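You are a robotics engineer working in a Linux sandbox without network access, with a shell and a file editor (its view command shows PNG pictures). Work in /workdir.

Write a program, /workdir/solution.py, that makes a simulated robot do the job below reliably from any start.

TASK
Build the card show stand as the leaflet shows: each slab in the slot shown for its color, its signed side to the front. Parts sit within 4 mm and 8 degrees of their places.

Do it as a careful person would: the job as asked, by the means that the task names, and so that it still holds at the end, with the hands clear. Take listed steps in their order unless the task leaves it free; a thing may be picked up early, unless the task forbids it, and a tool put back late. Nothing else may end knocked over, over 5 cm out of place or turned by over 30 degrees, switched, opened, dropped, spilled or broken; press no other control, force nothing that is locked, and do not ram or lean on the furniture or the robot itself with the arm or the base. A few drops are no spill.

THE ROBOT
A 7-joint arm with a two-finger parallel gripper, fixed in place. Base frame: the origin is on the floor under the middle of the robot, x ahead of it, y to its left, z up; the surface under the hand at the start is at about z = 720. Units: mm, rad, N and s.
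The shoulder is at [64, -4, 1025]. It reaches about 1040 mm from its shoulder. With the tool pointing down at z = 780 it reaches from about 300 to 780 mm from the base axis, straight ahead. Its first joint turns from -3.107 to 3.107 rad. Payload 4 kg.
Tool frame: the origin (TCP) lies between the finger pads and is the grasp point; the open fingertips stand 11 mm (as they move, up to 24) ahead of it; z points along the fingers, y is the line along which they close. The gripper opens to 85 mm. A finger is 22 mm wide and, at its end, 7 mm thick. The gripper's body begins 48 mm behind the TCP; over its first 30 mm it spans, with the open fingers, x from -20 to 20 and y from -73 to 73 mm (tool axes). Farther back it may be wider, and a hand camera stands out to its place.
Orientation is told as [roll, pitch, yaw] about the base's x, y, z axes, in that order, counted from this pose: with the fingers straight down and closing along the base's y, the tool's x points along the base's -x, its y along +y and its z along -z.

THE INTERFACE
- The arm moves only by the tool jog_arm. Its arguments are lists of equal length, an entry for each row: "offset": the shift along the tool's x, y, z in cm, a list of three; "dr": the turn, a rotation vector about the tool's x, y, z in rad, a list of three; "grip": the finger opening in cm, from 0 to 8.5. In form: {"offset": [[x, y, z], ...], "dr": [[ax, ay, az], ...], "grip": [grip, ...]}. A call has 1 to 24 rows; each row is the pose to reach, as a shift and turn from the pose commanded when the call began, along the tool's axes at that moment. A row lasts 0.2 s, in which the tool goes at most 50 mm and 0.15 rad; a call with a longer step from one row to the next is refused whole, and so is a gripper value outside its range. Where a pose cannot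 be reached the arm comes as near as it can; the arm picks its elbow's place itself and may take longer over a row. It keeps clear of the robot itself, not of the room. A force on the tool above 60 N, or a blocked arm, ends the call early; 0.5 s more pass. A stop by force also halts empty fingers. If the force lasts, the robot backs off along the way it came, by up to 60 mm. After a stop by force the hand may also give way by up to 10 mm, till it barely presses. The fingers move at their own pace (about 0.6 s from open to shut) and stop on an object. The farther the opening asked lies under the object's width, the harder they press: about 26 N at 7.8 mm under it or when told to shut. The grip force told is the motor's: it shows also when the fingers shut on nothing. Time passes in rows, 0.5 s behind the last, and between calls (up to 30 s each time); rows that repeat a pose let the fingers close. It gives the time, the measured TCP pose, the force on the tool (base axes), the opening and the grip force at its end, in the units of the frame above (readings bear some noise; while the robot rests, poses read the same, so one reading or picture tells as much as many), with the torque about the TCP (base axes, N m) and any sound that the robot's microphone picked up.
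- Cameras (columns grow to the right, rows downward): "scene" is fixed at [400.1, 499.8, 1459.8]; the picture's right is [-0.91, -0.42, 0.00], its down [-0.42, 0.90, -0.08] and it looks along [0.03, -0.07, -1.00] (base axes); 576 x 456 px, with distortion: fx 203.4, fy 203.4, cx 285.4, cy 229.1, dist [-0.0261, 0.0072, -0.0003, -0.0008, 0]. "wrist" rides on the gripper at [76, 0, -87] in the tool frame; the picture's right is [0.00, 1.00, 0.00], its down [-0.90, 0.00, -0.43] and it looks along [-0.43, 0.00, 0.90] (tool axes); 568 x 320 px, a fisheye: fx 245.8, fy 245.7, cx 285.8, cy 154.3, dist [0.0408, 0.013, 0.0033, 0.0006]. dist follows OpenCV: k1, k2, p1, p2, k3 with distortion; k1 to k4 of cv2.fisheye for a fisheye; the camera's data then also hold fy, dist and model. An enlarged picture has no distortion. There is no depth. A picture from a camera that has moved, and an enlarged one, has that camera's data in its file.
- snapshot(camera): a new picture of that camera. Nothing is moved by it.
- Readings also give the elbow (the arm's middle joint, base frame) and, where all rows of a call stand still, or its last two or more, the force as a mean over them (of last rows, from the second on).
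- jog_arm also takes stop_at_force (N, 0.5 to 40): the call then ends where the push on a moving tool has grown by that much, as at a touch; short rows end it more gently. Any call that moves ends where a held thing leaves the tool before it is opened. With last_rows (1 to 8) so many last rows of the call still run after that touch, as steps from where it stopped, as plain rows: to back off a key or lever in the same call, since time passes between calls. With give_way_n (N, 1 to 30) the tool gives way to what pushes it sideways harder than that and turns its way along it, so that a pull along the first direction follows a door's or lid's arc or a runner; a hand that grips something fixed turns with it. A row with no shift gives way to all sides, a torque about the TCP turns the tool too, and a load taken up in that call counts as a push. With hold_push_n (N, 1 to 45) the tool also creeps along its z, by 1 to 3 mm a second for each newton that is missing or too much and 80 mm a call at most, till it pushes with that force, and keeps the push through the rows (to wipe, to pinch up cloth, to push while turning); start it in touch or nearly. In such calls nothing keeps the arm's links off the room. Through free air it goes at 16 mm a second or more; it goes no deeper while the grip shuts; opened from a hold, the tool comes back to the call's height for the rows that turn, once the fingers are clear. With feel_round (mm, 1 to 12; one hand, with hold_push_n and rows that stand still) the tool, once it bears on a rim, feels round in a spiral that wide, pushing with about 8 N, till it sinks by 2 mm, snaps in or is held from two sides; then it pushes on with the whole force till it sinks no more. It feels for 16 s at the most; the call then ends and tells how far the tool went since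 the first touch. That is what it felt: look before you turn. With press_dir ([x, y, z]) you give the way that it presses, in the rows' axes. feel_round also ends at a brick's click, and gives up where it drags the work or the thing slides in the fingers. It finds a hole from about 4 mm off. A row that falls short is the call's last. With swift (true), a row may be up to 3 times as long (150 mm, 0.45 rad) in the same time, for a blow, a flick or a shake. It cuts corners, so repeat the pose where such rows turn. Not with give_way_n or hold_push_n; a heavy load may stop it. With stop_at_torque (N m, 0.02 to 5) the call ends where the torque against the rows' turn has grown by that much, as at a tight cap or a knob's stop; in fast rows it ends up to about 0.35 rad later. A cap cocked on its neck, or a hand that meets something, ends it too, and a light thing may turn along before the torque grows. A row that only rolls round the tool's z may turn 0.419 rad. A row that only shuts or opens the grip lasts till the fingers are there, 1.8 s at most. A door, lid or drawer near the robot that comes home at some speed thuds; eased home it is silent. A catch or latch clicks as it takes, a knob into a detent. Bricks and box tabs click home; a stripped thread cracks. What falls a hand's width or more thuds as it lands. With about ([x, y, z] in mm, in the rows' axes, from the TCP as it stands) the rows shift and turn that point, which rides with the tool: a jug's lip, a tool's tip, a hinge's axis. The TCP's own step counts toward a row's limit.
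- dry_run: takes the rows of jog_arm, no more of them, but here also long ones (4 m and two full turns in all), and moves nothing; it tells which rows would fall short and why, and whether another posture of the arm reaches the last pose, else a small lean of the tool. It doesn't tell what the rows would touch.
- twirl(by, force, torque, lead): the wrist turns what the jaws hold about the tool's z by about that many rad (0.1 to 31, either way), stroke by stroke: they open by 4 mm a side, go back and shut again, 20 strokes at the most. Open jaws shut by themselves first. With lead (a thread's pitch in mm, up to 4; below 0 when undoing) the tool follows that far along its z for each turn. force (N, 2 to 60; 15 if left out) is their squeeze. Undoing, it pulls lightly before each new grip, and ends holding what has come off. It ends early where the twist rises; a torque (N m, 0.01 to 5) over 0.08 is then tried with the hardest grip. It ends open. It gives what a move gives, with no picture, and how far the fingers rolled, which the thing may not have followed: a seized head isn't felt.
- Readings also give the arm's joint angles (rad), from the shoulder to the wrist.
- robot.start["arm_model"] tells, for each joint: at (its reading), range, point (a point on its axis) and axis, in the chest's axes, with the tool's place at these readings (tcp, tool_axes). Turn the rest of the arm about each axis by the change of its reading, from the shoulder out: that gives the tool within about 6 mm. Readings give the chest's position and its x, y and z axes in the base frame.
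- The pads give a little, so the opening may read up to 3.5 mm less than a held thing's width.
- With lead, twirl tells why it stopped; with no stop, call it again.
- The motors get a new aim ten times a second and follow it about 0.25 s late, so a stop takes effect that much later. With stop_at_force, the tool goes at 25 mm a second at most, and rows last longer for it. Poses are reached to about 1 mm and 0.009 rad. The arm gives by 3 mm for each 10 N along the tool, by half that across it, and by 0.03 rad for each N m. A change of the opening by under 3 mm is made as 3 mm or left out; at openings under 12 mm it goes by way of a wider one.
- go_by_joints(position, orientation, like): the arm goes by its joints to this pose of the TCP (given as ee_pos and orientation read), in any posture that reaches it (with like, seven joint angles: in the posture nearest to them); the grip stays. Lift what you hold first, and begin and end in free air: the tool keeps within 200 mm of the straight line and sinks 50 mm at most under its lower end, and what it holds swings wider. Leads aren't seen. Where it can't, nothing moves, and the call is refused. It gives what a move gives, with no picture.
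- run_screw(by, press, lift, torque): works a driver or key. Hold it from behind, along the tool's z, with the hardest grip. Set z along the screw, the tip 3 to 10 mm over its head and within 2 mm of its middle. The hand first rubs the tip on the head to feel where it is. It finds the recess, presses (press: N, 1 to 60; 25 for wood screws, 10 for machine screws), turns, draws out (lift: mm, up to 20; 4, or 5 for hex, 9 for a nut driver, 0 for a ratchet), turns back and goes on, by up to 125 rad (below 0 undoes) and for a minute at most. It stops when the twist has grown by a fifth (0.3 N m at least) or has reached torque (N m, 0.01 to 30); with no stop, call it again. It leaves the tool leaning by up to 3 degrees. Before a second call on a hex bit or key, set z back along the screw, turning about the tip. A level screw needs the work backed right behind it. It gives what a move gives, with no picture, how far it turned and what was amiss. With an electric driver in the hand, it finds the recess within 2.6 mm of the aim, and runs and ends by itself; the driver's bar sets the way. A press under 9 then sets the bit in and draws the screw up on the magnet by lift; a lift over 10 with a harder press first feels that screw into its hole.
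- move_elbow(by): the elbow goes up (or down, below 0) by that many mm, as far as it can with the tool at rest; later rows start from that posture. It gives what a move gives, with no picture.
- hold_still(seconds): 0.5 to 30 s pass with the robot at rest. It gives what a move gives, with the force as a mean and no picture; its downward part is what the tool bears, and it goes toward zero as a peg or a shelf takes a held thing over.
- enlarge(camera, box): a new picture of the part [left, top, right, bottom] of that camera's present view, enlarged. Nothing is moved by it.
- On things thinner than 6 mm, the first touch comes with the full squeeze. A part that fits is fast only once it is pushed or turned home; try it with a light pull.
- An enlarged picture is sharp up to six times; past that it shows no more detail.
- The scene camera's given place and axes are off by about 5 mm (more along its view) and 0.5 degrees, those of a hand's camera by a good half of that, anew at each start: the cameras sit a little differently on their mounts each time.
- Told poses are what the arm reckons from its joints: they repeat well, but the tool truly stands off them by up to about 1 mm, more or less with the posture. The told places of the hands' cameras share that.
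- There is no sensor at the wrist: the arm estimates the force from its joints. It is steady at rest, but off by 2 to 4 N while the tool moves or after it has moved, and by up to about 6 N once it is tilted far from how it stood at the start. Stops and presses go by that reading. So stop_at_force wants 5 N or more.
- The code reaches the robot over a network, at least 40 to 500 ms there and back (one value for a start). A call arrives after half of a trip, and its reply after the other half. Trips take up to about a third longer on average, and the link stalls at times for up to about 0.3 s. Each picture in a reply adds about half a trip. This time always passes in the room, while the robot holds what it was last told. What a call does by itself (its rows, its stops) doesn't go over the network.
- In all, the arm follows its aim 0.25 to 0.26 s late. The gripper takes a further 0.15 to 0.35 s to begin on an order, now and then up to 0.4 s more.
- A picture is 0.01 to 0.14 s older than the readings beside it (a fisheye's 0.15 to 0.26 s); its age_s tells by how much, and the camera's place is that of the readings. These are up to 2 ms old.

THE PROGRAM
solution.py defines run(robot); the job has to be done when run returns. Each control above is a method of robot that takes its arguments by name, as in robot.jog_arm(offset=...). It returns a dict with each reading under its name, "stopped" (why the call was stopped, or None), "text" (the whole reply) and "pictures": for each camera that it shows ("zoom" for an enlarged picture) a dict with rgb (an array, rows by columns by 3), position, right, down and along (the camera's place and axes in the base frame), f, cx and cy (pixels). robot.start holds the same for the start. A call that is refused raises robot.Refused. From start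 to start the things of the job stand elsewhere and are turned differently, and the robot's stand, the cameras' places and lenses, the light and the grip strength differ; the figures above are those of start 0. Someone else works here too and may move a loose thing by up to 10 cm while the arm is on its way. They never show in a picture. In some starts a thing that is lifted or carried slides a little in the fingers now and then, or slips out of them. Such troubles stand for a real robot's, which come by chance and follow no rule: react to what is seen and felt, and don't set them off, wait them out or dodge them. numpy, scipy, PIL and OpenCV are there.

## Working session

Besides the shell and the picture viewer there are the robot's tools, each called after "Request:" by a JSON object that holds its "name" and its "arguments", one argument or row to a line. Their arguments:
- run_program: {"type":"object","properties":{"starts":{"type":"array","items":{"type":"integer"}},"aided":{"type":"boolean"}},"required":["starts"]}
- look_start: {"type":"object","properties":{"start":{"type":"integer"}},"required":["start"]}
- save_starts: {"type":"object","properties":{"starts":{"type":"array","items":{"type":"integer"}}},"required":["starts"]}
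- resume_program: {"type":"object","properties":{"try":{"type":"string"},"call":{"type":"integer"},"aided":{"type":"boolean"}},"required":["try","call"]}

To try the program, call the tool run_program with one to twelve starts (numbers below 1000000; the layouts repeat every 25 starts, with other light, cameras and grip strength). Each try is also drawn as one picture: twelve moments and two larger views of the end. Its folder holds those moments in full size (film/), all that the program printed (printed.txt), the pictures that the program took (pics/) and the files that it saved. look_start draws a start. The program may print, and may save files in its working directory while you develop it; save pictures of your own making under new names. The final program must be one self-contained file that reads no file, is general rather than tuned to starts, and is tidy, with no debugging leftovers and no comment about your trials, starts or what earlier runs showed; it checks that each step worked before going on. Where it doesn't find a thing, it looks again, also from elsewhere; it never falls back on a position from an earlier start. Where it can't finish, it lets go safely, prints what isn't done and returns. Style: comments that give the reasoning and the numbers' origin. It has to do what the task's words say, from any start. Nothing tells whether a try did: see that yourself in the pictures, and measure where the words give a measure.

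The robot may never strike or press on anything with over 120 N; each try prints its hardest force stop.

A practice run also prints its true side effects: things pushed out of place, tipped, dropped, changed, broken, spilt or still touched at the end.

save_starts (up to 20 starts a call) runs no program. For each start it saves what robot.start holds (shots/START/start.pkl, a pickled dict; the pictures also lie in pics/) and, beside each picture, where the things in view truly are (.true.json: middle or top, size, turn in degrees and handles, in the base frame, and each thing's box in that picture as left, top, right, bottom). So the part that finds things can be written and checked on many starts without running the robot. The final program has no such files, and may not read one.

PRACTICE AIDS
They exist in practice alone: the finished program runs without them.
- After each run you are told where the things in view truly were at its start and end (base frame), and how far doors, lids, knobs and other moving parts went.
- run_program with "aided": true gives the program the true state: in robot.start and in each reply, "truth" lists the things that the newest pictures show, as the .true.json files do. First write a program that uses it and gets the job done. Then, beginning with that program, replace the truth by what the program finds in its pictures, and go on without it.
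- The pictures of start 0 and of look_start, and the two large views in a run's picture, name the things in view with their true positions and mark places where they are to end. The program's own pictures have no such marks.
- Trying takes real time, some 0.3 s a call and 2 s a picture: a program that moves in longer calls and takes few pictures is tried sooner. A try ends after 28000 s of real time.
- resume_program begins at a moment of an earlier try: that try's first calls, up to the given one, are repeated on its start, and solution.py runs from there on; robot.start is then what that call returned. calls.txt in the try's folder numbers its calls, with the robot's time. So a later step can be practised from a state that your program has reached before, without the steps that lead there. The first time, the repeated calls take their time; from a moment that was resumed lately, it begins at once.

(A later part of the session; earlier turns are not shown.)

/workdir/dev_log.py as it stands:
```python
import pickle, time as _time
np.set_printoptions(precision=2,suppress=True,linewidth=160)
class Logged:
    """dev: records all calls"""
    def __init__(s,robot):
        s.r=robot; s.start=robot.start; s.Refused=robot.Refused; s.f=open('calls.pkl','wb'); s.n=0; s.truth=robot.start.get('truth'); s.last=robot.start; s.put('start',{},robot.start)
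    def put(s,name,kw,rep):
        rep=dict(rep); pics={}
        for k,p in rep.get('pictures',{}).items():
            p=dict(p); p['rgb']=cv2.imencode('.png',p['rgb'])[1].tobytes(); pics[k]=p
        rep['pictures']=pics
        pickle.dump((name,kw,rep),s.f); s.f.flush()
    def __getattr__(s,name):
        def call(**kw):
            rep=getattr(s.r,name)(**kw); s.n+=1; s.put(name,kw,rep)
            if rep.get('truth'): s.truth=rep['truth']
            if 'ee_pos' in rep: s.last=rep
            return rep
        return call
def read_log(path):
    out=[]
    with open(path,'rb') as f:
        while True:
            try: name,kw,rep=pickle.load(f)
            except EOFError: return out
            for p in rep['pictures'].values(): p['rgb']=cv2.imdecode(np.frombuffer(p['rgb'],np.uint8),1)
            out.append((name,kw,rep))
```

```bash
cd /workdir && cat src/c_vision.py
```

```text
# ----------------------------------------------------------------------------
# Pictures
# ----------------------------------------------------------------------------
class View:
    """An enlarged picture of the hand camera. mount is the camera's pose in the tool's axes."""

    def __init__(self, picture, mount, tool, width, gain=None):
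        self.rgb = picture["rgb"].astype(np.float32)
        self.size = np.array(self.rgb.shape[1::-1])
        self.focal, self.centre = picture["f"], np.array([picture["cx"], picture["cy"]], float)
        self.pose, self.tool = tool @ mount, tool
        # Of the hand, only the palm and the fingers can be in the way.
        self.fingers = hand(width).near((-20, -99, -95), (20, 99, 99)).at(tool)
        self.gain = np.ones(3) if gain is None else gain
        self._tones, self._colours = None, {}

    @property
    def eye(self):
        return self.pose[:3, 3]

    def pixels(self, points, pose=None):
        pose = self.pose if pose is None else pose
        seen = (np.asarray(points, float) - pose[:3, 3]) @ pose[:3, :3]
        return seen[..., :2] / np.maximum(seen[..., 2:], 1e-3) * self.focal + self.centre

    def at_height(self, pixels, z):
        """Where the rays through these pixels meet a level plane; nan if they do not."""
        flat = (np.asarray(pixels, float) - self.centre) / self.focal
        rays = np.c_[flat, np.ones(len(flat))] @ self.pose[:3, :3].T
        far = (z - self.eye[2]) / np.where(rays[:, 2] < -1e-3, rays[:, 2], np.nan)
        return self.eye + rays * far[:, None]

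    def shows(self, pixels, margin=2):
        return np.all((pixels > margin) & (pixels < self.size - 1 - margin), axis=-1)

    def grain(self, point):
        """The size of a pixel at that point, in mm."""
        return (point - self.eye) @ self.pose[:3, 2] / self.focal

    def lookup(self, layer, pixels):
        column = np.clip(np.rint(pixels[..., 0]), 0, self.size[0] - 1).astype(int)
        row = np.clip(np.rint(pixels[..., 1]), 0, self.size[1] - 1).astype(int)
        return layer[row, column]

    @property
    def tones(self):
        """Log brightness and two log colour ratios: edges then look alike in any light.

        Colour counts more, as shadows change mostly the brightness.
        """
        if self._tones is None:
            r, g, b = np.log(cv2.GaussianBlur(self.rgb, (0, 0), 0.6) + 14).transpose(2, 0, 1)
            self._tones = np.dstack([(r + g + b) / 3, 1.6 * (r - g), (r + g) / 2 - b])
        return self._tones

    def colour(self, name):
        """How much each pixel looks like this colour, from 0 to 1."""
        if name not in self._colours:
            rgb = cv2.GaussianBlur(self.rgb, (0, 0), 0.7) * self.gain.astype(np.float32)
            hue, saturation, value = cv2.split(cv2.cvtColor(rgb / 255, cv2.COLOR_RGB2HSV))
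            middle, spread = HUES[name]
            off = np.abs((hue - middle + 180) % 360 - 180) / spread
            # The table's wood has a saturation of 0.4, and hues near it need more to count.
            least = {"orange": 0.52, "yellow": 0.52, "oak": 0.42, "walnut": 0.15}.get(name, 0.17)
            self._colours[name] = (np.clip((1.25 - off) / 0.5, 0, 1)
                                   * np.clip((saturation - least) / 0.12, 0, 1)
                                   * np.clip((value - 0.06) / 0.06, 0, 1))
        return self._colours[name]

    def balance(self):
        """Channel gains that undo the colour cast, taken from the table's wood."""
        hue, saturation, value = cv2.split(cv2.cvtColor(self.rgb / 255, cv2.COLOR_RGB2HSV))
        wood = ((hue > 25) & (hue < 58) & (saturation > 0.2) & (saturation < 0.6)
                & (value > 0.3) & (value < 0.97))
        if wood.sum() < 500:
            return np.ones(3)
        gain = TABLE_RGB / np.median(self.rgb[wood], axis=0)
        return gain / gain.mean()


# ----------------------------------------------------------------------------
# Laying a model over a picture
# ----------------------------------------------------------------------------
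def outline(shape, eyes, chosen=slice(None)):
    """The edges as seen from each eye (given in the part's axes).

    Returns their points, the direction from the part (or from a hole's rim) outward
    across the line of sight, whether they face the eye, and whether they stand against
    what is behind the part rather than between two of its faces.
    """
    point, tangent = shape.point[chosen], shape.tangent[chosen]
    first, second, rim = shape.first[chosen], shape.second[chosen], shape.rim[chosen]
    sight = unit(eyes[:, None] - point)
    a, b = (sight * first).sum(-1), (sight * second).sum(-1)
    facing = np.where(rim, a > 0.25, (a > 0.02) | (b > 0.02))
    border = rim | (a <= 0.02) | (b <= 0.02)
    corner = np.where(rim[:, None], second, first + second)
    across = unit(np.cross(tangent, sight))
    across *= np.where((across * corner).sum(-1, keepdims=True) < 0, -1, 1)
    # A rounded edge shows where the line of sight grazes it.
    graze = np.where(border[..., None], across, unit(corner))
    return point + shape.radius[chosen, None] * (graze - corner), across, facing, border


def contrast(view, shape, poses, step, by_colour=False, chosen=None):
    """For many poses at once: how strongly the picture changes across the model's edges.

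    The two sides are probed `step` mm off, so a pose that far out still scores.
    """
    if chosen is None:
        chosen = np.flatnonzero(~shape.faint)
    layer = view.colour(shape.colour) if by_colour else view.tones
    scores = []
    for batch in np.array_split(poses, 1 + len(poses) * len(chosen) // 200000):
        turns, places = batch[:, :3, :3], batch[:, :3, 3]
        eyes = np.einsum("kji,kj->ki", turns, view.eye - places)
        point, across, facing, border = outline(shape, eyes, chosen)
        point = point @ turns.transpose(0, 2, 1) + places[:, None]
        across = across @ turns.transpose(0, 2, 1)
        reach = np.maximum(step, 1.2 * view.grain(point))[..., None]
        inner = view.pixels(point - across * np.minimum(reach, 3.0 if shape.kind == "slab" else 99))
        outer = view.pixels(point + across * reach)
        inside, outside = view.lookup(layer, inner), view.lookup(layer, outer)
        rim = shape.rim[chosen]
        if by_colour:
            bright = view.tones[..., 0]
            darker = np.clip((view.lookup(bright, inner) - view.lookup(bright, outer)) / 0.5, 0, 1)
            value = np.where(rim, inside * darker, inside - outside)
        else:
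            change = np.where(rim, inside[..., 0] - outside[..., 0], norm(inside - outside, axis=-1))
            value = np.clip(change, 0, None) / (np.abs(change) + 0.25)
        counted = facing & border
        scores.append((value * counted * view.shows(outer)).sum(1) / (counted.sum(1) + 1e-6))
    return np.concatenate(scores)


def scatter(pose, pivot, steps):
    """The pose moved by each row of steps: a shift and a turn about the pivot, in its own axes."""
    moves = np.tile(np.eye(4), (len(steps), 1, 1))
    moves[:, :3, :3] = Rotation.from_rotvec(steps[:, 3:]).as_matrix()
    moves[:, :3, 3] = steps[:, :3] + pivot - moves[:, :3, :3] @ pivot
    return pose @ moves


def visible(view, shape, pose, others):
    """The edge samples that nothing hides: their numbers, points, outward directions, kinds."""
    eye = put(inv(pose), view.eye)
    point, across, facing, border = (a[0] for a in outline(shape, eye[None]))
    chosen = np.flatnonzero(facing & view.shows(view.pixels(put(pose, point)), 4))
    there = put(pose, point[chosen])
    lifted = point[chosen] + 0.5 * unit(eye - point[chosen])
    hidden = (shape.body.hides(eye, lifted) | view.fingers.hides(view.eye, there, 0.8)
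              | others.hides(view.eye, put(pose, lifted), 0.2))
    chosen = chosen[~hidden]
    return chosen, point[chosen], across[chosen], border[chosen]


def climb(view, shape, pose, spread, others=Solid(), pivot=None, by_colour=False):
    """The best-scoring pose within the spread (shifts and turns in the part's axes)."""
    chosen = visible(view, shape, pose, others)[0]
    chosen = chosen[~shape.faint[chosen]]
    if len(chosen) < 8:
        return pose, 0.0
    chosen = chosen[::1 + len(chosen) // 110]
    pivot = shape.point[chosen].mean(0) if pivot is None else pivot
    spread = np.array(spread, float)
    lever = np.median(norm(shape.point[chosen] - pivot, axis=1))
    size = max(spread[:3].max(), spread[3:].max() * lever)
    dice = np.random.default_rng(0)
    steps = dice.uniform(-1, 1, (1500, 6)) * spread
    steps[0] = 0
    for shrink in (0.22, 0.11, 0.055, 0.03):
        score = contrast(view, shape, scatter(pose, pivot, steps), max(0.4, size * shrink),
                         by_colour, chosen)
        # Among equals, the pose nearest to the expected one wins.
        score -= 0.02 * ((steps / (spread + 1e-9)) ** 2).max(1)
        best = steps[np.argsort(-score)[:12]]
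        steps = np.repeat(best, 40, axis=0) + dice.normal(0, 0.7, (480, 6)) * spread * shrink
        steps[::40] = best
    return scatter(pose, pivot, best[:1])[0], score.max()


class Sighting:
    """The picture's edges near the model's, found to a fraction of a pixel."""

    def __init__(self, view, shape, pose, others, reach):
        self.view = view
        chosen, self.point, across, self.border = visible(view, shape, pose, others)
        self.rim, self.faint = shape.rim[chosen], shape.faint[chosen]
        # The samples of one edge share its errors: together they count as two or three.
        number = shape.edge_number[chosen]
        count = np.bincount(number)[number]
        self.share = 3 / (count + 4)
        there = put(pose, self.point)
        at = view.pixels(there)
        along = unit(view.pixels(put(pose, self.point + shape.tangent[chosen])) - at)
        self.normal = along[:, ::-1] * [1, -1]
        outward = view.pixels(put(pose, self.point + across)) - at
        self.normal *= np.where((outward * self.normal).sum(1, keepdims=True) < 0, -1, 1)
        self.grain = view.grain(there)
        self.found, self.strength = at, np.zeros(len(at))
        if not len(at):
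            return
        limit = np.maximum(reach / self.grain, 1.5)[:, None]
        span = max(np.ceil(limit.max()) + 2, 8)
        offsets = np.arange(-span, span + 0.1, 0.5)
        line = at[:, None] + self.normal[:, None] * offsets[:, None]
        strip = np.stack([line + along[:, None] * k for k in (-1.5, 0, 1.5)])
        profile = np.stack([map_coordinates(view.tones[..., c], [strip[..., 1], strip[..., 0]],
                                            order=1, mode="nearest").mean(0) for c in range(3)], -1)
        # Log tones pull an edge toward its dark side, so it is located on plain ones.
        plain = np.stack([map_coordinates(view.rgb[..., c], [strip[..., 1], strip[..., 0]],
                                          order=1, mode="nearest").mean(0) for c in range(3)], -1)
        slope = 2 * gaussian_filter1d(profile, 1.4, axis=1, order=1)
        steep = norm(gaussian_filter1d(plain, 1.6, axis=1, order=1), axis=-1)
        strength = np.where(self.rim[:, None], -slope[..., 0], norm(slope, axis=-1))
        peak = (steep >= np.roll(steep, 1, 1)) & (steep > np.roll(steep, -1, 1))
        merit = np.clip(strength, 0, 0.15) * peak * np.clip(1 - 0.7 * (offsets / limit) ** 2, 0, 1)
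        merit[np.abs(offsets) > limit] = 0
        rows, top = np.arange(len(at)), np.clip(merit.argmax(1), 1, len(offsets) - 2)
        left, middle, right = (steep[rows, top + k] for k in (-1, 0, 1))
        fraction = np.clip(0.5 * (left - right) / (left - 2 * middle + right - 1e-9), -1, 1)
        self.found = at + self.normal * (offsets[top] + 0.5 * fraction)[:, None]
        # The picture's grain, as the slope in the calmer stretches of the same line.
        calm = np.percentile(norm(slope, axis=-1), 25, axis=1)
        self.strength = np.where(merit[rows, top] > 0, strength[rows, top] - 1.5 * calm, 0)

    def misses(self, pose, camera=None):
        """From each model edge to the edge found, in mm."""
        at = self.view.pixels(put(pose, self.point), camera)
        return ((self.found - at) * self.normal).sum(1) * self.grain

    def weights(self):
        """One over each miss's scatter. Noise gives slopes of 0.01 a pixel, edges 0.03 to 0.3."""
        scatter_mm = np.hypot(0.3 * self.grain, 0.12) * np.where(self.border, 1, 2.5)
        return np.clip((self.strength - 0.008) / 0.035, 0, 1) / scatter_mm

    def agreement(self, pose):
        """How much of the model's firm outline the picture confirms, and of how much."""
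        firm = (self.border & ~self.faint) * np.sqrt(self.share)
        near = np.abs(self.misses(pose)) < np.maximum(0.6, 0.9 * self.grain)
        return firm @ (near & (self.strength > 0.018)), firm.sum()


def solve(misses, seen, prior, start, tolerance):
    """Robust least squares with a Gaussian prior of these widths round zero.

    misses gives the misses of the sightings `seen`; those well over the tolerance (mm)
    are taken for other edges and count less and less.
    """
    weights = np.concatenate([s.weights() for s in seen])
    share = np.concatenate([s.share for s in seen])
    grain = np.concatenate([s.grain for s in seen])
    values, free = start.copy(), np.flatnonzero(prior > 0)
    for ease in (1.0, 0.7, 0.5, 0.4):
        now = misses(values)
        slopes = np.zeros((len(now), len(free)))
        for column, k in enumerate(free):
            nudged = values.copy()
            nudged[k] += prior[k] * 1e-3
            slopes[:, column] = (misses(nudged) - now) / 1e-3
        trust = share * weights ** 2 / (1 + (now / np.maximum(tolerance * ease, grain)) ** 2) ** 2
        normal = slopes.T @ (slopes * trust[:, None]) + np.eye(len(free))
        pull = slopes.T @ (now * trust) + values[free] / prior[free]
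        values[free] -= np.linalg.solve(normal, pull) * prior[free]
    return values


def fit(views, shape, pose, prior, others=Solid(), pivot=None, reach=2.5, start=None):
    """Refines a pose that is right to within `reach` mm.

    prior: how far it may be out (shifts, turns; 0 is fixed). Returns the pose and the
    share of its edges that the pictures confirm.
    """
    pivot = shape.middle if pivot is None else pivot
    prior, values = np.array(prior, float), np.zeros(6)
    if start is not None:
        move = inv(pose) @ start
        values = np.r_[put(move, pivot) - pivot, turn_of(move)] * (prior > 0)

    def moved(step):
        return scatter(pose, pivot, step[None])[0]

    for limit in (reach, min(reach, 1.5), min(reach, 1.0)):
        seen = [Sighting(view, shape, moved(values), others, limit) for view in views]
        if sum((s.weights() > 0).sum() for s in seen) < 8:
            return pose, 0.0
        values = solve(lambda step: np.concatenate([s.misses(moved(step)) for s in seen]),
                       seen, prior, values, limit)
    good, total = np.sum([s.agreement(moved(values)) for s in seen], axis=0)
    return moved(values), good / max(total, 6)


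def candidates(view, shape, lying, others=Solid(), around=None, within=None, count=3):
    """Searches a picture for a part that lies like this pose, at any place and heading."""
    mask = view.colour(shape.colour) > 0.5
    if len(rows) < 5:
        return []
    corners = put(lying, shape.solid.dots())
    anchor = put(lying, shape.point[~shape.faint].mean(0))
    spots = view.at_height(np.c_[columns, rows], anchor[2])
    far = norm(spots[:, :2], axis=1)
    spots = spots[(far > 280) & (far < 950)]             # the table within reach
    if around is not None:
        spots = spots[norm(spots[:, :2] - around[:2], axis=1) < within]
    if not len(spots):
        return []
    extent = np.ptp(corners[:, :2], axis=0)
    cell = 9.0 if shape.kind == "base" else 5.0 if shape.kind == "rail" else 3.5
    while True:
        cells = np.unique(np.rint(spots[:, :2] / cell), axis=0) * cell
        if len(cells) <= 2500:
            break
        cell *= 1.2
    upright = lying[2, 2] > 0.9
    period = np.pi / 2 if shape.kind == "post" and upright else np.pi if upright else 2 * np.pi
    turn = min(0.2, 2.6 * cell / extent.max())
    poses = np.array([turned(lying, Z * a, anchor) for a in np.arange(0, period, turn)])
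    poses = np.repeat(poses[None], len(cells), axis=0)
    poses[..., :2, 3] += (cells - anchor[:2])[:, None]
    poses = poses.reshape(-1, 4, 4)
    chosen = np.flatnonzero(~shape.faint & ~shape.rim
                            & (put(lying, shape.point)[:, 2] > corners[:, 2].min() + FOOT + 0.5
                               if shape.kind == "post" and upright else True))
    score = contrast(view, shape, poses, 0.8 * cell, True, chosen[::1 + len(chosen) // 48])
    up = np.abs(lying[2, :3]) > 0.9                       # the part's own upward axis
    spread = np.r_[1.5 * cell * ~up, 1.5 * turn * up]
    found = []
    places = poses[:, :3, :3] @ shape.middle + poses[:, :3, 3]
    for _ in range(2 * count):
        best = score.argmax()
        if score[best] < 0.1:
            break
        flips = (0, np.pi) if shape.kind == "base" else (0,)
        found.append(max((climb(view, shape, turned(poses[best], Z * a, places[best]), spread,
                                others, by_colour=True) for a in flips), key=lambda f: f[1]))
        score[norm(places - places[best], axis=1) < max(20, extent.min() * 0.7)] = 0
    return sorted(found, key=lambda f: -f[1])[:count]


def support(view, shape, pose, others):
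    """What share of the part's outline the view shows, and how well its colour ends there."""
    chosen, point, across, border = visible(view, shape, pose, others)
    firm = border & ~shape.faint[chosen] & ~shape.rim[chosen]
    _, _, facing, outer = outline(shape, put(inv(pose), view.eye)[None])
    whole = (facing & outer & ~shape.faint & ~shape.rim).sum()
    if firm.sum() < 8:
        return 0.0, 0.0
    inside, outside = (view.lookup(view.colour(shape.colour),
                                   view.pixels(put(pose, point[firm] + off * across[firm])))
                       for off in (-2.5, 4.0))
    return firm.sum() / whole, np.clip(inside - outside, 0, 1).mean()


def resting(pose, shift, turn, sag=0.5):
    """A prior for a part that rests on something: it may slide, and turn about the vertical."""
    up = np.abs(pose[2, :3]) > 0.9
    return np.r_[np.where(up, sag, shift), np.where(up, turn, 0.004 * sag)]


def confirm(views, shape, pose, others):
    """The pose refined on all views that show the part, and how well they bear it out."""
    rated = [(view, *support(view, shape, pose, others)) for view in views]
    rated = [r for r in rated if r[1] > 0.3]
    if not rated:
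        return pose, 0.0
    pose = fit([r[0] for r in rated], shape, pose, resting(pose, 4, 0.08), others, reach=4)[0]
    # Between views the arm's reckoning is out by a millimetre, so each gets that much slack.
    marks = []
    for view, _, _ in rated:
        own, mark = fit([view], shape, pose, resting(pose, 1, 0.01), others)
        marks.append(mark * min(1, support(view, shape, own, others)[1] / 0.4))
    # What only one view shows, or only in part, counts less.
    shares = np.array([r[1] for r in rated])
    return pose, shares @ marks / (shares.sum() + 0.4)


def find(views, shape, lyings, others, wanted=1, around=None, within=None):
    """The poses of the `wanted` best-confirmed parts of this shape, with their marks."""
    def middle(pose):
        return put(pose, shape.middle)

    tried, found = [], []
    for lying in lyings:
        socket = holder(shape, lying)
        for view in sorted(views, key=lambda v: -v.colour(shape.colour).sum()):
            for pose, score in candidates(view, shape, lying, others, around, within, wanted + 2):
                same = any(norm(middle(pose) - middle(p)) < 3 and pose[:3, 0] @ p[:3, 0] > 0.99
                           for p in tried)
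                if score > 0.3 and not same:
                    tried.append(pose)
                    pose, mark = confirm(views, shape, pose, others + socket.at(pose))
                    if mark > 0.45 and others.distance(middle(pose)[None])[0] > 0:
                        found.append((pose, mark))
            found.sort(key=lambda f: -f[1])
            found = [f for k, f in enumerate(found)
                     if all(norm(middle(f[0]) - middle(g[0])) > 20 for g in found[:k])]
            if len(found) >= wanted and found[wanted - 1][1] > 0.68:
                return found[:wanted]
    return found[:wanted]


def signed_side(view, shape, pose, others):
    """1 if a slab's -y side is the signed one, -1 if the other is, 0 if the view can't tell.

    That side has a white label on the lower half of the cap; the back is plain. The label's
    place is compared with the band above it, so that glare on the cap does not deceive.
    """
    pose, mark = fit([view], shape, pose, [2, 1, 0.5, 0.02, 0.002, 0.03], others, np.zeros(3))
    squareness = unit(view.eye - put(pose, Z * SLAB_HIGH)) @ pose[:3, 1]
    side = int(np.sign(squareness))
    spots = put(pose, list(itertools.product(np.linspace(-26, 26, 14), [3.5 * side],
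                                             SLAB_HIGH - CAP + np.array([7, 11, 23]))))
    pixels = view.pixels(spots)
    seen = view.shows(pixels) & ~(others + view.fingers).hides(view.eye, spots, 1.0)
    seen = seen.reshape(-1, 3).all(1)
    if mark < 0.5 or abs(squareness) < 0.35 or seen.sum() < 7:
        return 0
    hues = view.lookup(view.tones, pixels)[:, 1:].reshape(-1, 3, 2)[seen]
    band = np.median(hues[:, 2], axis=0)
    left = np.median(hues[:, :2] @ band) / (band @ band)      # the share of the colour left
    return side if left > 0.72 else -side if left < 0.5 else 0
```

```bash
cd /workdir && cat src/d_motion.py src/e_plan.py
```

```text
# ----------------------------------------------------------------------------
# What the arm can reach, and paths
# ----------------------------------------------------------------------------
SHOULDER = np.array([60.0, 0.0, 1025.0])      # these four follow from the arm's model
UPPER_ARM, FOREARM, WRIST = 421.0, 314.0, 309.0
REACH, STRETCH = 718.0, 728.0                 # of the wrist: on the way, and where it must be
DOWN = frame(turn=Y * np.pi)                  # the tool at orientation [0, 0, 0]


class Trouble(Exception):
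    """A step has not worked out. The part is then looked for and tried anew."""


def tool_at(at, yaw=0.0, tilt=0.0):
    """The tool pointing down with its camera opposite the heading `yaw`.

    The tilt is about the closing line; above 0 the camera looks more steeply down.
    """
    return frame(at, Z * yaw) @ DOWN @ frame(turn=Y * tilt)


def posture(tool):
    """With the elbow up: shoulder to wrist in mm, and the last two joints' angles."""
    way = put(tool, -Z * WRIST) - SHOULDER
    far = norm(way)
    lift = np.arccos(np.clip((UPPER_ARM ** 2 + far ** 2 - FOREARM ** 2) / (2 * UPPER_ARM * far), -1, 1))
    up = unit(Z - unit(way) * unit(way)[2])
    forearm = unit(way - UPPER_ARM * (np.cos(lift) * unit(way) + np.sin(lift) * up))
    hinge = np.cross(forearm, tool[:3, 2]) @ tool[:3, :3]
    return far, np.arccos(forearm @ tool[:3, 2]), wrap(heading(hinge) + np.pi / 2)


def reachable(tool):
    """The wrist's joints end at 2.04 and 3.05 rad."""
    far, bend, roll = posture(tool)
    return 310 < far <= STRETCH and bend < 1.97 and abs(roll) < 3.02


def within_reach(tool, tip, reach=REACH):
    """The pose, leaned toward the robot about the tip (tool axes) as far as reach demands."""
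    about = put(tool, tip)
    axis = unit(np.cross(about - SHOULDER, put(tool, -Z * WRIST) - SHOULDER))
    low, high = 0.0, 1.0
    if posture(tool)[0] <= reach:
        return tool
    for _ in range(10):
        lean = (low + high) / 2
        far = norm(put(turned(tool, axis * lean, about), -Z * WRIST) - SHOULDER)
        low, high = (lean, high) if far > reach else (low, lean)
    return turned(tool, axis * high, about)


def column(tool, tip, rise):
    """The way up from a pose, on which the tip rises straight; as a function of 0 to 1."""
    reach = max(REACH, posture(tool)[0])
    return lambda share: within_reach(shifted(tool, Z * rise * share), tip, reach)


def backward(way):
    return lambda share: way(1 - share)


def swing(a, b, tip):
    """The way from a to b on an arc round the robot, as a function of 0 to 1.

    The hand turns that way round on which the last joint does not meet its stop.
    """
    def numbers(tool):
        lean = np.cross(-Z, tool[:3, 2])
        lean = unit(lean) * np.arctan2(norm(lean), -tool[2, 2])
        x, y, z = put(tool, tip) - SHOULDER
        yaw = heading(-(frame(turn=-lean) @ tool)[:3, 0])
        return np.array([np.hypot(x, y), np.arctan2(y, x), z, yaw, *lean])

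    first, change = numbers(a), numbers(b) - numbers(a)
    expected = posture(b)[2] - posture(a)[2] + change[1]
    change[3] = expected + wrap(change[3] - expected)
    reach = max(REACH, posture(a)[0], posture(b)[0])

    def way(share):
        radius, bearing, z, yaw, *lean = first + change * share
        at = SHOULDER + [radius * np.cos(bearing), radius * np.sin(bearing), z]
        return within_reach(frame(at, lean) @ tool_at((0, 0, 0), yaw) @ frame(-tip), tip, reach)
    return way


def line(a, b):
    return lambda share: between(a, b, share)


def stride(a, b, shift, turn):
    """The step from a to b as a multiple of the allowed shift or turn."""
    step = inv(a) @ b
    return max(norm(step[:3, 3]) / shift, norm(turn_of(step)) / turn)


def samples(way, shift=10.0, turn=0.06, eased=False):
    """Poses along a way, no farther apart than this. Eased, they start and end slowly."""
    count = max(1, int(np.ceil(stride(way(0), way(1), shift, turn))))
    while True:
        shares = np.linspace(0, 1, count + 1)
        if eased:
            speed = np.minimum(1, np.minimum(np.arange(count) + 1, count - np.arange(count)) / 2.5)
            shares = np.r_[0, np.cumsum(speed)] / speed.sum()
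        poses = [way(share) for share in shares]
        worst = max(stride(p, q, shift, turn) for p, q in zip(poses, poses[1:]))
        if worst <= 1:
            return poses
        if count > 400:
            raise Trouble("no smooth path")
        count = int(count * min(worst, 2)) + 1


def clearance(poses, moving, room, enough):
    """The least gap between the room and the moving solid (tool axes) at these poses."""
    return min(moving.at(pose).gap(room, enough) for pose in poses)


def route(start, goal, moving, tip, room):
    """Up, across and down, at the lowest height that passes everything by 25 mm."""
    heights = np.array([put(pose, tip)[2] for pose in (start, goal)])
    height = heights.max()
    margin = 25.0
    while height < 1300:
        up, down = column(start, tip, height - heights[0]), column(goal, tip, height - heights[1])
        across = swing(up(1), down(1), tip)
        if all(moving.at(pose).gap(room, margin) >= margin for pose in samples(across, 25, 0.15)):
            return [up, across, backward(down)]
        height += 15
    raise Trouble("no clear path")


# ----------------------------------------------------------------------------
# The arm
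# ----------------------------------------------------------------------------
class Arm:
    """Moves the tool. Rows count from the pose last commanded, so that pose is kept here."""

    def __init__(self, robot):
        self.robot = robot
        self.read(robot.start)
        self.aim, self.opening = self.pose, min(self.width, FULL_OPEN)
        camera = robot.start["pictures"]["wrist"]
        axes = np.array([camera["right"], camera["down"], camera["along"]], float).T
        self.mount = inv(self.pose) @ frame(camera["position"], Rotation.from_matrix(axes).as_rotvec())
        self.gain = None

    def read(self, reply):
        turn = Rotation.from_euler("xyz", reply["orientation"]).as_rotvec()
        self.pose = frame(reply["ee_pos"], turn) @ DOWN
        self.width, self.force = reply["width"], np.array(reply["force"], float)
        self.stopped = reply["stopped"]

    def follow(self, poses, rest=2, **options):
        """Runs through the poses and rests at the last. False if the call was cut short."""
        poses = list(poses) + [poses[-1]] * rest
        # At most 20 rows, so that no call turns by more than half a turn.
        for part in np.array_split(np.array(poses), 1 + (len(poses) - 1) // 20):
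            steps = inv(self.aim) @ part
            self.read(self.robot.jog_arm(offset=(steps[:, :3, 3] / 10).tolist(),
                                         dr=[turn_of(step).tolist() for step in steps],
                                         grip=[self.opening / 10] * len(steps), **options))
            turning = max(norm(turn_of(step)) for step in steps) > 0.004
            self.aim = part[-1]
            if self.stopped or stride(self.aim, self.pose, 8.0, 0.04) > 1:
                self.aim = self.pose if turning else shifted(self.aim, (self.pose - self.aim)[:3, 3])
                return False
        return True

    def go(self, *ways):
        """Follows the ways through free air, at 200 mm/s at most."""
        poses = [pose for way in ways if stride(way(0), way(1), 0.02, 1e-4) > 1
                 for pose in samples(way, 40.0, 0.14, eased=True)[1:]]
        if poses and not self.follow(poses):
            raise Trouble(f"a move was cut short ({self.stopped or 'out of reach'})")

    def feel(self, way, force, step=5.0):
        """Follows a way slowly. False if it met that much force."""
        return self.follow(samples(way, step, 0.03)[1:], rest=1, stop_at_force=force)

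    def settle(self, tip, at):
        """Brings the tip (tool axes) onto a point, by shifts alone.

        The wrist's joints stick by up to 0.005 rad, so small turns would not be followed.
        """
        for _ in range(3):
            miss = at - put(self.pose, tip)
            if norm(miss[:2]) < 0.25 and abs(miss[2]) < 0.6:
                break
            self.follow([shifted(self.aim, miss * 0.9)], rest=1)

    def grip(self, opening):
        self.opening = float(np.clip(opening, 0, FULL_OPEN))
        self.follow([self.aim], rest=1)

    def look(self, points=None, box=None):
        """An enlarged picture from the hand camera: of a box, or of these points."""
        if box is None:
            seen = put(inv(self.pose @ self.mount), points)
            off = np.hypot(seen[:, 0], seen[:, 1])[:, None] + 1e-9
            pixels = seen[:, :2] / off * np.arctan2(off, seen[:, 2:]) * 250 + [286, 154]
            # Beyond this frame an enlargement is stretched too much to be of use.
            pixels = np.clip(pixels, [110, 8], [460, 312])
            low, high = pixels.min(0) - 8, pixels.max(0) + 8
            size = np.clip((high - low).max(), 90, 318)
            low = np.clip((low + high - size) / 2, 0, np.array([567, 319]) - size)
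            box = [*low, *(low + size)]
        picture = self.robot.enlarge(camera="wrist", box=[int(v) for v in box])["pictures"]["zoom"]
        return View(picture, self.mount, self.pose, self.width, self.gain)


# ----------------------------------------------------------------------------
# Choosing grasps. A part is always gripped across its own y; a grasp is the
# tool's pose in the part's axes. Each choice has a cost, and the least wins.
# ----------------------------------------------------------------------------
PLAY = 20.0               # the fingers come to a part this much wider than it is
LOOK_RISE = 65.0          # from this far above a grasp the fingers are clear of the part
LIFT_OUT = 28.0           # the rack's slots, the deepest, hold 22 mm
HOVER = 10.0              # over a joint's mouth for the last look
STRADDLE = 12.0           # the opening that leaves a slab free but within 1.2 degrees
LEAST_GAP = 3.0           # the hand's model is good to about 2 mm


def fingertip(width):
    return Z * linkage(width)[0]


def spins(shape):
    """The turns about its own z that leave a part looking the same."""
    count = {"post": 4, "rail": 2}.get(shape.kind, 1)
    return [frame(turn=Z * 2 * np.pi * k / count) for k in range(count)]


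def strain(*tools):
    """A cost for coming near the arm's limits; infinite beyond them."""
    if not all(reachable(tool) for tool in tools):
        return np.inf
    far, bend, roll = np.abs([posture(tool) for tool in tools]).max(0)
    return max(0, far - 700) / 80 + 2 * max(0, bend - 1.8) + 2 * max(0, roll - 2.7)


def squeeze(*sweeps):
    """A cost for passing closer than 8 mm; infinite under LEAST_GAP."""
    least = 8.0
    for way, moving, room in sweeps:
        for pose in samples(way, 12.0, 0.1):
            solid = moving.at(pose)
            least = min(least, solid.gap(room, least), solid.dots()[:, 2].min() - TABLE + 2)
            if least < LEAST_GAP:
                return np.inf
    return 0.08 * (8 - least)


def cheapest(options):
    """Of (rough cost, function that gives the full cost and a result), the best result.

    The full cost takes long to work out, and is never below the rough one.
    """
    best = (np.inf, None)
    for rough, work_out in sorted(options, key=lambda option: option[0]):
        if rough >= best[0]:
            break
        cost, result = work_out()
        if rough + cost < best[0]:
            best = (rough + cost, result)
    return best


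def standing_grasps(shape):
    """Grasps from above, with their costs. Tilts are for reach and to pass other parts."""
    tip = fingertip(shape.width)[2]
    # How far the fingertips reach down over the part: 29 mm of a post's body, a slab's
    # whole cap, and most of a rail. A shallower hold on a rail lifts the knuckles.
    overlaps = {"post": {29: 0}, "slab": {CAP: 0, 20: 0.05, 14: 0.25},
                "rail": {15: 0, 12: 0.15, 9: 0.35}}[shape.kind]
    top = shape.high[2] - (TENON - CHAMFER if shape.kind == "post" else 0)
    for (overlap, cost), yaw, tilt in itertools.product(overlaps.items(), (0, np.pi),
                                                        np.arange(-7, 8) / 10):
        pads = tip - 12           # the hand tilts about the middle of what the pads cover
        grasp = tool_at(Z * (top - overlap + 12), yaw, tilt) @ frame(-Z * pads)
        # With the camera tilted too steeply over the part, its foot is out of sight.
        yield cost + abs(tilt) + 1.5 * max(0, tilt - 0.25), grasp


class Placing:
    """A way to put a held part in: turned by `spin` and leaning to the front by `roll`.

    The rows of the stand are 58 mm apart and the hand's knuckles stand out by 62 mm,
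    so a part in front of a higher one has to go in leaning.
    """

    def __init__(self, part, spin, roll):
        self.part, self.spin, self.roll = part, spin, roll
        shape = part.shape
        # A leaning part goes in only as far as the play of its joint allows (0.8 mm in a
        # rail's holes, 1.5 mm in a slot). It slides down the rest when it is let go.
        play = 1.1 if shape.kind == "slab" else 0.8
        self.depth = min(shape.depth, CHAMFER + play / (abs(roll) + 1e-9))
        self.opening = STRADDLE if shape.kind == "slab" else shape.width + (4 if roll else 14)
        self.last_roll = 0.0

    def pose(self, depth):
        """The part's pose when it is this deep in its joint (below 0: over it)."""
        shape, target = self.part.shape, self.part.target()
        pose = shifted(target, Z * (shape.depth - depth))
        about = put(pose, shape.tip + Z * max(depth, 0) / 2)
        return turned(pose, target[:3, 0] * self.roll, about) @ self.spin

    def parting(self, grasp):
        """The tool's pose from which it goes straight up after letting go.

        A slab left leaning by over 2.5 degrees would fall against the side of its slot. So
        the parted fingers slide up to its last 7 mm and guide its top over the slot.
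        """
        if self.part.shape.kind != "slab":
            return self.pose(self.depth) @ grasp
        target = self.part.target()
        tool, top = target @ grasp, put(target, Z * (SLAB_HIGH - 7))
        tool = shifted(tool, Z * (top - put(tool, fingertip(STRADDLE)))[2])
        # It rests on the finger toward which it leans, 2.75 mm off their middle.
        tool = shifted(tool, target[:3, 1] * np.clip(45 * self.roll, -1.8, 1.8))
        return turned(tool, target[:3, 0] * self.last_roll, top)


def placings(part, grasp, room):
    """The options for putting in a part that is held like this, for `cheapest`."""
    shape = part.shape
    rolls = {"post": [0], "rail": [0, 0.04, -0.04, 0.14, 0.17, 0.2],
             "slab": [0, 0.04, -0.04, 0.06, 0.08, -0.08, 0.11]}[shape.kind]
    tip = put(inv(grasp), shape.tip)
    loaded = hand(shape.width) + shape.solid.at(inv(grasp))

    def work_out(placing, seat, hover):
        opened = hand(placing.opening)
        cost = squeeze((line(seat, hover), opened, room))
        if cost == np.inf:
            return cost, None
        best = (np.inf, 0.0)
        for placing.last_roll in (0, 0.09, -0.09, 0.17) if shape.kind == "slab" else [0]:
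            parting = placing.parting(grasp)
            more = abs(placing.last_roll) + strain(parting)
            if more < best[0]:
                more += squeeze((line(seat, parting), opened, room),
                                (column(parting, fingertip(placing.opening), 110), opened, room))
                best = min(best, (more, placing.last_roll))
        placing.last_roll = best[1]
        # A neighbour right under the camera hides the slot.
        hidden = room.hides(put(hover, CAMERA_AT), put(hover, tip[None]) + Z * 5)[0]
        cost = max(cost, best[0], squeeze((column(hover, tip, 160), loaded, room)))
        return cost + 0.4 * hidden, placing

    for spin, roll in itertools.product(spins(shape), rolls):
        placing = Placing(part, spin, roll)
        seat, hover = placing.pose(placing.depth) @ grasp, placing.pose(-HOVER) @ grasp
        yield 3 * abs(roll) + strain(seat, hover), functools.partial(work_out, placing, seat, hover)


def plan_grasp(part, room):
    """The grasp that serves best both where the part is and where it goes.

    Returns the part's pose, named so that the grasp fits it, and the grasp.
    """
    shape, width = part.shape, part.shape.width

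    def work_out(pose, grasp, options):
        cost, placing = cheapest(options)
        if placing is None:
            return cost, None
        tool, loaded = pose @ grasp, hand(width) + shape.solid.at(inv(grasp))
        tip = put(inv(grasp), shape.tip)
        cost += squeeze((column(tool, fingertip(width + PLAY), 130), hand(width + PLAY), room),
                        (column(shifted(tool, Z * LIFT_OUT), tip, 130), loaded, room))
        return cost - min(option[0] for option in options), (pose, grasp)

    choices = []
    for spin, (cost, grasp) in itertools.product(spins(shape)[:2 if shape.kind == "post" else 1],
                                                 standing_grasps(shape)):
        tool = part.pose @ spin @ grasp
        cost += strain(tool, shifted(tool, Z * LIFT_OUT))
        if cost < np.inf:
            options = list(placings(part, grasp, room))
            choices.append((cost + min(option[0] for option in options),
                            functools.partial(work_out, part.pose @ spin, grasp, options)))
    result = cheapest(choices)[1]
    if result is None:
        raise Trouble(f"no grasp on the {part.name} serves")
    return result
```

```bash
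cd /workdir && cat src/f_build.py; cat mk.sh build.py
```

```text
# ----------------------------------------------------------------------------
# The job
# ----------------------------------------------------------------------------
WIDE = (126, 0, 445, 319)         # the largest square of the hand camera's picture
# Where a blocked part is tried next, along and across its joint, in mm.
PECKS = ((0, 0), (0, 0), (0.9, 0), (-0.9, 0), (0, 0.9), (0, -0.9), (1.8, 0), (-1.8, 0))


def camera_at(eye, yaw, tilt):
    """The tool's pose that brings the camera there."""
    tool = tool_at((0, 0, 0), yaw, tilt)
    return shifted(tool, eye - put(tool, CAMERA_AT))


def facing(point, distance, yaw, tilt):
    """The tool's pose that has a point in the middle of the picture's free upper part."""
    sight = tool_at((0, 0, 0), yaw, tilt)[:3, :3] @ unit(np.array([-0.17, 0, 1]))
    return camera_at(point - sight * distance, yaw, tilt)


def lyings(shape):
    """The ways in which a part stands in the kit."""
    height = {"base": BASE_TOP, "slab": RACK_FLOOR}.get(shape.kind, FOAM_TOP)
    return [frame(Z * height)]


class Builder:
    def __init__(self, robot):
        self.robot, self.arm = robot, Arm(robot)
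        self.base, self.parts = kit()
        self.held, self.grasp = None, None

    # --- what is where -------------------------------------------------------
    def room(self, *leaving_out):
        """All parts whose place is known, but for the one in the hand."""
        return sum((part.solid() for part in [self.base] + self.parts
                    if part.pose is not None and part is not self.held and part not in leaving_out),
                   Solid())

    def load(self):
        """The held part in the tool's axes."""
        return self.held.shape.solid.at(inv(self.grasp)) if self.held else Solid()

    def tip(self):
        """The point that leads the way, in the tool's axes."""
        return put(inv(self.grasp), self.held.shape.tip) if self.held else fingertip(self.arm.opening)

    def hiding(self, view, *leaving_out):
        return self.room(*leaving_out) + self.load().at(view.tool)

    def frame_parts(self):
        """The wooden parts that are built so far."""
        return [self.base] + [p for p in self.parts if p.built and p.shape.kind != "slab"]

    def move_stand(self, pose):
        move = pose @ inv(self.base.pose)
        for part in [self.base] + [p for p in self.parts if p.built]:
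            part.pose = move @ part.pose

    # --- moving --------------------------------------------------------------
    def ways_to(self, goal):
        moving = hand(self.arm.opening if not self.held else self.held.shape.width) + self.load()
        return route(self.arm.aim, goal, moving, self.tip(), self.room())

    def travel(self, goal):
        self.arm.go(*self.ways_to(within_reach(goal, self.tip(), STRETCH)))

    # --- looking round -------------------------------------------------------
    def sweep(self, bearings, side):
        """Pictures of the table within reach, from above everything on it (leaflet: 985)."""
        if abs(bearings[-1] - np.degrees(heading(self.arm.pose[:3, 3]))) < np.ptp(bearings) / 2:
            bearings = bearings[::-1]
        views = []
        for bearing in np.radians(bearings):
            eye = np.array([620 * np.cos(bearing), 620 * np.sin(bearing), 1185])
            self.travel(camera_at(eye, bearing + np.pi + side * np.pi / 2, 0.2))
            views.append(self.arm.look(box=WIDE))
        if self.arm.gain is None:
            self.arm.gain = np.median([view.balance() for view in views], axis=0)
        for view in views:
            view.gain = self.arm.gain
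        return views

    def find_stand(self, views):
        found = find(views, self.base.shape, lyings(self.base.shape), Solid())
        if found and self.base.pose is None:
            self.base.pose = found[0][0]
        elif found:
            self.move_stand(found[0][0])
        return bool(found)

    def calibrate(self):
        """Finds how the hand camera really sits, from the base's edges seen from seven sides.

        Its told pose is out by some 3 mm and 0.3 degrees, far more than the joints' play.
        """
        base, views, poses = self.base, [], []
        first = np.sign(posture(self.arm.pose)[2])
        for turn, tilt in ((2.2, 0.2), (1.1, 0.2), (0, -0.25), (0, 0.55), (-1.1, 0.0), (-2.2, 0.2)):
            middle = base.pose[:3, 3]
            self.travel(facing(middle, 340, heading(middle) + np.pi + first * turn, tilt))
            view = self.arm.look(base.solid().dots())
            pose = climb(view, base.shape, base.pose, resting(base.pose, 12, 0.06, 0))[0]
            pose, mark = fit([view], base.shape, pose, [4, 4, 4, 0.01, 0.01, 0.02])
            if mark < 0.7:
                raise Trouble("the base is not where it was")
            views.append(view)
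            poses.append(pose)
        seen = [Sighting(view, base.shape, pose, Solid(), 1.0) for view, pose in zip(views, poses)]

        def misses(values):
            pose, mount = base.pose @ frame(*values[6:12].reshape(2, 3)), frame(*values[:6].reshape(2, 3))
            return np.concatenate([s.misses(pose, shifted(s.view.pose @ mount, slack))
                                   for s, slack in zip(seen, values[12:].reshape(-1, 3))])

        # Unknowns: the mount, the base's pose, and the arm's own error at each view.
        prior = np.r_[[4] * 3, [0.01] * 3, 6, 6, 1.5, 0.002, 0.002, 0.03, [0.25] * 3 * len(views)]
        values = np.zeros(len(prior))
        for tolerance in (30, 3, 0.7):
            values = solve(misses, seen, prior, values, tolerance)
        if np.abs(values[12:]).max() > 1.5 or np.median(np.abs(misses(values))) > 0.3:
            raise Trouble("the views of the base do not agree")
        self.arm.mount = self.arm.mount @ frame(*values[:6].reshape(2, 3))
        base.pose = base.pose @ frame(*values[6:12].reshape(2, 3))
        self.calibrated = True

    def find_parts(self, views):
        """Looks for those parts of the kit whose place is not known."""
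        for view in views:
            view.pose = view.tool @ self.arm.mount
        lost = [part for part in self.parts if part.pose is None]
        for shape in dict.fromkeys(part.shape for part in lost):
            alike = [part for part in lost if part.shape is shape]
            found = find(views, shape, lyings(shape), self.room(), len(alike))
            # The nearer one first: it would be in the way of the other.
            for part, (pose, _) in zip(alike, sorted(found, key=lambda f: norm(f[0][:2, 3]))):
                part.pose, part.side_known = pose, shape.kind != "slab"

    def read_labels(self):
        """Looks at the slabs' faces at a slant, to learn which side is signed."""
        for part, tilt in itertools.product(self.parts, (0.0, -0.25)):
            if part.side_known or part.pose is None:
                continue
            top, normal = put(part.pose, Z * SLAB_HIGH), part.pose[:3, 1]
            # From the robot's side, with the camera on the hand's far side, looking outward.
            outward = normal * np.sign(normal @ top)
            self.travel(facing(top + outward * 40, 300, heading(-outward), 0.85 - tilt))
            view = self.arm.look(box=(166, 0, 406, 240))
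            for slab in self.parts:
                if not slab.side_known and slab.pose is not None:
                    side = signed_side(view, slab.shape, slab.pose, self.room(slab))
                    slab.side_known = side != 0
                    if side < 0:
                        slab.pose = slab.pose @ frame(turn=Z * np.pi)

    def survey(self):
        """Finds the stand and all loose parts; where one is missing, looks from elsewhere."""
        for part in self.parts:
            if not part.built and part is not self.held:
                part.pose = None
        stand_found = False
        for bearings, side in ((np.arange(0, 76, 15), 1), (np.arange(-22, 100, 15), -1)):
            views = self.sweep(bearings, side)
            stand_found = stand_found or self.find_stand(views)
            if stand_found:
                if not self.calibrated:
                    self.calibrate()
                self.find_parts(views)
                if all(part.pose is not None for part in self.parts):
                    break
        if not stand_found:
            raise Trouble("the base is not to be seen")
        self.read_labels()

    # --- looking closely -----------------------------------------------------
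    def see_loose(self, part):
        """Measures a part that is about to be picked up."""
        view = self.arm.look(part.solid().dots())
        others = self.room(part) + holder(part.shape, part.pose).at(part.pose)
        prior = resting(part.pose, 2.5, 0.05, 0.3)
        pose, mark = fit([view], part.shape, part.pose, prior, others, np.zeros(3), 3.0)
        if mark < 0.8:
            near = climb(view, part.shape, part.pose, resting(part.pose, 12, 0.2, 0), others)[0]
            pose, mark = max((pose, mark), fit([view], part.shape, near, prior, others, np.zeros(3)),
                             key=lambda f: f[1])
        if mark < 0.6:
            raise Trouble(f"the {part.name} is not where it was")
        part.pose = pose

    def see_stand(self, view):
        """Measures the stand anew: the arm's reckoning changes a little with its posture."""
        members = self.frame_parts()
        stand = assembly([(p.shape, inv(self.base.pose) @ p.pose) for p in members])
        others, pose = self.hiding(view, *members), self.base.pose
        if len(visible(view, stand, pose, others)[0]) < 20:
            return
        pose, mark = fit([view], stand, pose, resting(pose, 1.5, 0.008, 0.4), others, reach=2.5)
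        if mark < 0.7:
            near = climb(view, stand, self.base.pose, resting(pose, 15, 0.1, 0), others)[0]
            pose, mark = max((pose, mark), fit([view], stand, near, resting(pose, 2, 0.02), others),
                             key=lambda f: f[1])
        if mark < 0.55:
            raise Trouble("the stand is not where it was")
        self.move_stand(pose)

    def see_held(self, view):
        """Measures how the part sits in the fingers. Returns whether it has slid.

        Seen end-on, its pitch is hard to tell. But its weight can only draw it downward
        between the pads, so that way is searched first.
        """
        part, pivot, others = self.held, self.grasp[:3, 3], self.room()
        pose = view.tool @ inv(self.grasp)
        down = unit(-pose[2, :3] * (X + Z))
        tries = []
        for slide in np.arange(0, 19, 1.5):
            prior = [*np.hypot([0.12, 0.3, 0.12], down * (1.5 if slide else 0.3)), 0.001, 0.001, 0.002]
            found, mark = fit([view], part.shape, pose @ frame(down * slide), prior, others, pivot, 1.2)
            tries.append((found, mark - 0.04 * (slide > 0) - 0.003 * slide))
            if slide == 0 and mark > 0.95:
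                break
        found, mark = max(tries, key=lambda f: f[1])
        if mark < 0.68:
            near = climb(view, part.shape, pose, [20, 0, 20, 0, 0.3, 0], others, pivot)[0]
            loose = [3, 0.3, 3, 0.002, 0.04, 0.002]
            found, mark = max((found, mark + 0.1), fit([view], part.shape, near, loose, others, pivot),
                              key=lambda f: f[1])
        if mark < 0.55:
            raise Trouble(f"the {part.name} is not in the hand as it was")
        self.grasp = inv(found) @ view.tool
        return stride(pose, found, 2.0, 0.02) > 1

    def see_joint(self, part, *more_points):
        """One picture of the held part and its joint, so that the camera's errors cancel."""
        mouth = put(part.target(), part.shape.tip + Z * part.shape.depth)
        around = mouth + 55 * np.array([X, Y, -X, -Y])
        view = self.arm.look(np.vstack([put(self.arm.pose, self.load().dots()), around, *more_points]))
        slid = self.see_held(view)
        self.see_stand(view)
        carrier = part.carrier
        if carrier is not self.base:
            carrier.pose = fit([view], carrier.shape, carrier.pose, resting(carrier.pose, 0.4, 0.003, 0.3),
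                               self.hiding(view, carrier), reach=1.5)[0]
        return slid

    def see_built(self, part):
        """Measures a part that has been let go. Returns how high it sits and how it leans."""
        view = self.arm.look(part.solid().dots())
        self.see_stand(view)
        shape, target, others = part.shape, part.target(), self.room(part)
        lean = 0.02 if shape.kind == "post" else 0.1
        leans = np.linspace(-0.1, 0.1, 9) if shape.kind == "slab" else [0]
        pose, mark = max((fit([view], shape, target @ frame(turn=X * a), [0.7, 0.5, 0.5, 0.015, 0.005, 0.01],
                              others, shape.tip, 2.0) for a in leans), key=lambda f: f[1])
        prior = [0.7, 0.7, 4, lean, 0.02, 0.01]
        if mark < 0.75:
            near = climb(view, shape, shifted(target, Z * 8), [2, 2, 12, 1.5 * lean, 0.06, 0.02],
                         others, shape.tip)[0]
            pose, mark = max((pose, mark), fit([view], shape, near, prior, others, shape.tip),
                             key=lambda f: f[1])
        if mark < 0.55:
            raise Trouble(f"the {part.name} is not in its place")
        part.pose = pose
        off = inv(target) @ pose
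        return put(off, shape.middle) - shape.middle, turn_of(off)

    # --- picking and placing ---------------------------------------------------
    def pick(self, part):
        arm, shape = self.arm, part.shape
        part.pose, grasp = plan_grasp(part, self.room(part))
        arm.opening = shape.width + PLAY
        tip = fingertip(arm.opening)
        self.travel(column(part.pose @ grasp, tip, LOOK_RISE)(1))
        self.see_loose(part)
        tool = part.pose @ grasp
        way = backward(column(tool, tip, LOOK_RISE))
        arm.go(line(arm.aim, way(0)), lambda share: way(0.2 * share))
        if not arm.feel(lambda share: way(0.2 + 0.8 * share), 12):
            raise Trouble(f"the fingers met something on the way to the {part.name}")
        arm.settle(tip, put(tool, tip))
        arm.grip(0)
        if not shape.width - 3.5 < arm.width < shape.width + 1.5:
            raise Trouble(f"the fingers missed the {part.name}")
        # The pads centre the part and square it; the rest of its pose stays as it was seen.
        slip = inv(grasp) @ inv(part.pose) @ arm.pose
        self.held, self.grasp = part, grasp @ frame(slip[:3, 3] * (X + Z), turn_of(slip) * Y)
        if not arm.feel(line(arm.aim, shifted(arm.aim, Z * LIFT_OUT)), 18):
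            raise Trouble(f"the {part.name} does not come out")

    def best_placing(self, part):
        placing = cheapest(placings(part, self.grasp, self.room()))[1]
        if placing is None:
            raise Trouble(f"the {part.name} can't be put in as it is held")
        return placing

    def carry(self, part):
        """Brings the held part over its joint, with a look from above before coming down."""
        placing = self.best_placing(part)
        self.arm.go(*self.ways_to(placing.pose(-40) @ self.grasp)[:2])
        before = placing.pose(0) @ self.grasp
        self.see_joint(part, self.base.solid().dots())
        if stride(before, placing.pose(0) @ self.grasp, 3.0, 0.02) > 1:
            placing = self.best_placing(part)
        hover, tip = placing.pose(-HOVER) @ self.grasp, self.tip()
        down = backward(column(hover, tip, put(self.arm.aim, tip)[2] - put(hover, tip)[2]))
        self.arm.go(swing(self.arm.aim, down(0), tip), down)
        return placing

    def insert(self, part, placing):
        """Feels the part into its joint; where it bears on the rim, looks and tries again."""
        arm, tip = self.arm, part.shape.tip
        for peck in PECKS:
            self.see_joint(part)
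            aside = part.target()[:3, :2] @ peck
            over, seat = shifted(placing.pose(-2.5), aside), placing.pose(placing.depth)
            arm.go(line(arm.aim, over @ self.grasp))
            arm.settle(self.tip(), put(over, tip))
            way = put(seat, tip) + aside - put(over, tip)
            start = arm.aim
            arm.feel(line(start, shifted(start, way)), 7, step=2.0)
            if put(arm.pose, self.tip())[2] < put(seat, tip)[2] + 0.45 * placing.depth:
                return
            if arm.width < part.shape.width - 3.5:
                break
            arm.go(line(arm.aim, shifted(start, Z * (HOVER - 2.5))))
        raise Trouble(f"the {part.name} does not go in")

    def release(self, part, placing):
        arm = self.arm
        drift = (arm.pose - placing.pose(placing.depth) @ self.grasp)[:3, 3] * (X + Y)
        parting = shifted(placing.parting(self.grasp), drift)
        arm.grip(placing.opening)
        self.held, part.pose = None, part.target()
        if part.shape.kind == "slab":
            arm.follow(samples(line(arm.aim, parting), 4.0, 0.03)[1:])
        arm.go(column(arm.aim, self.tip(), LOOK_RISE))

    def add(self, part):
        self.pick(part)
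        placing = self.carry(part)
        self.insert(part, placing)
        self.release(part, placing)
        self.see_built(part)
        part.built = True

    def build(self):
        self.calibrated = False
        self.survey()
        for part in self.parts:
            self.add(part)
        self.arm.go(column(self.arm.aim, self.tip(), 100))


def run(robot):
    Builder(robot).build()
python3 build.py dev_overlay.py dev_log.py dev_trace.py "$@"
import sys,glob
parts=sorted(glob.glob('/workdir/src/*.py'))
s=''.join(open(p).read() for p in parts)
for extra in sys.argv[1:]: s+='\n\n'+open(extra).read()
open('/workdir/solution.py','w').write(s)
compile(s,'solution.py','exec'); print(len(s.splitlines()),'lines')
```

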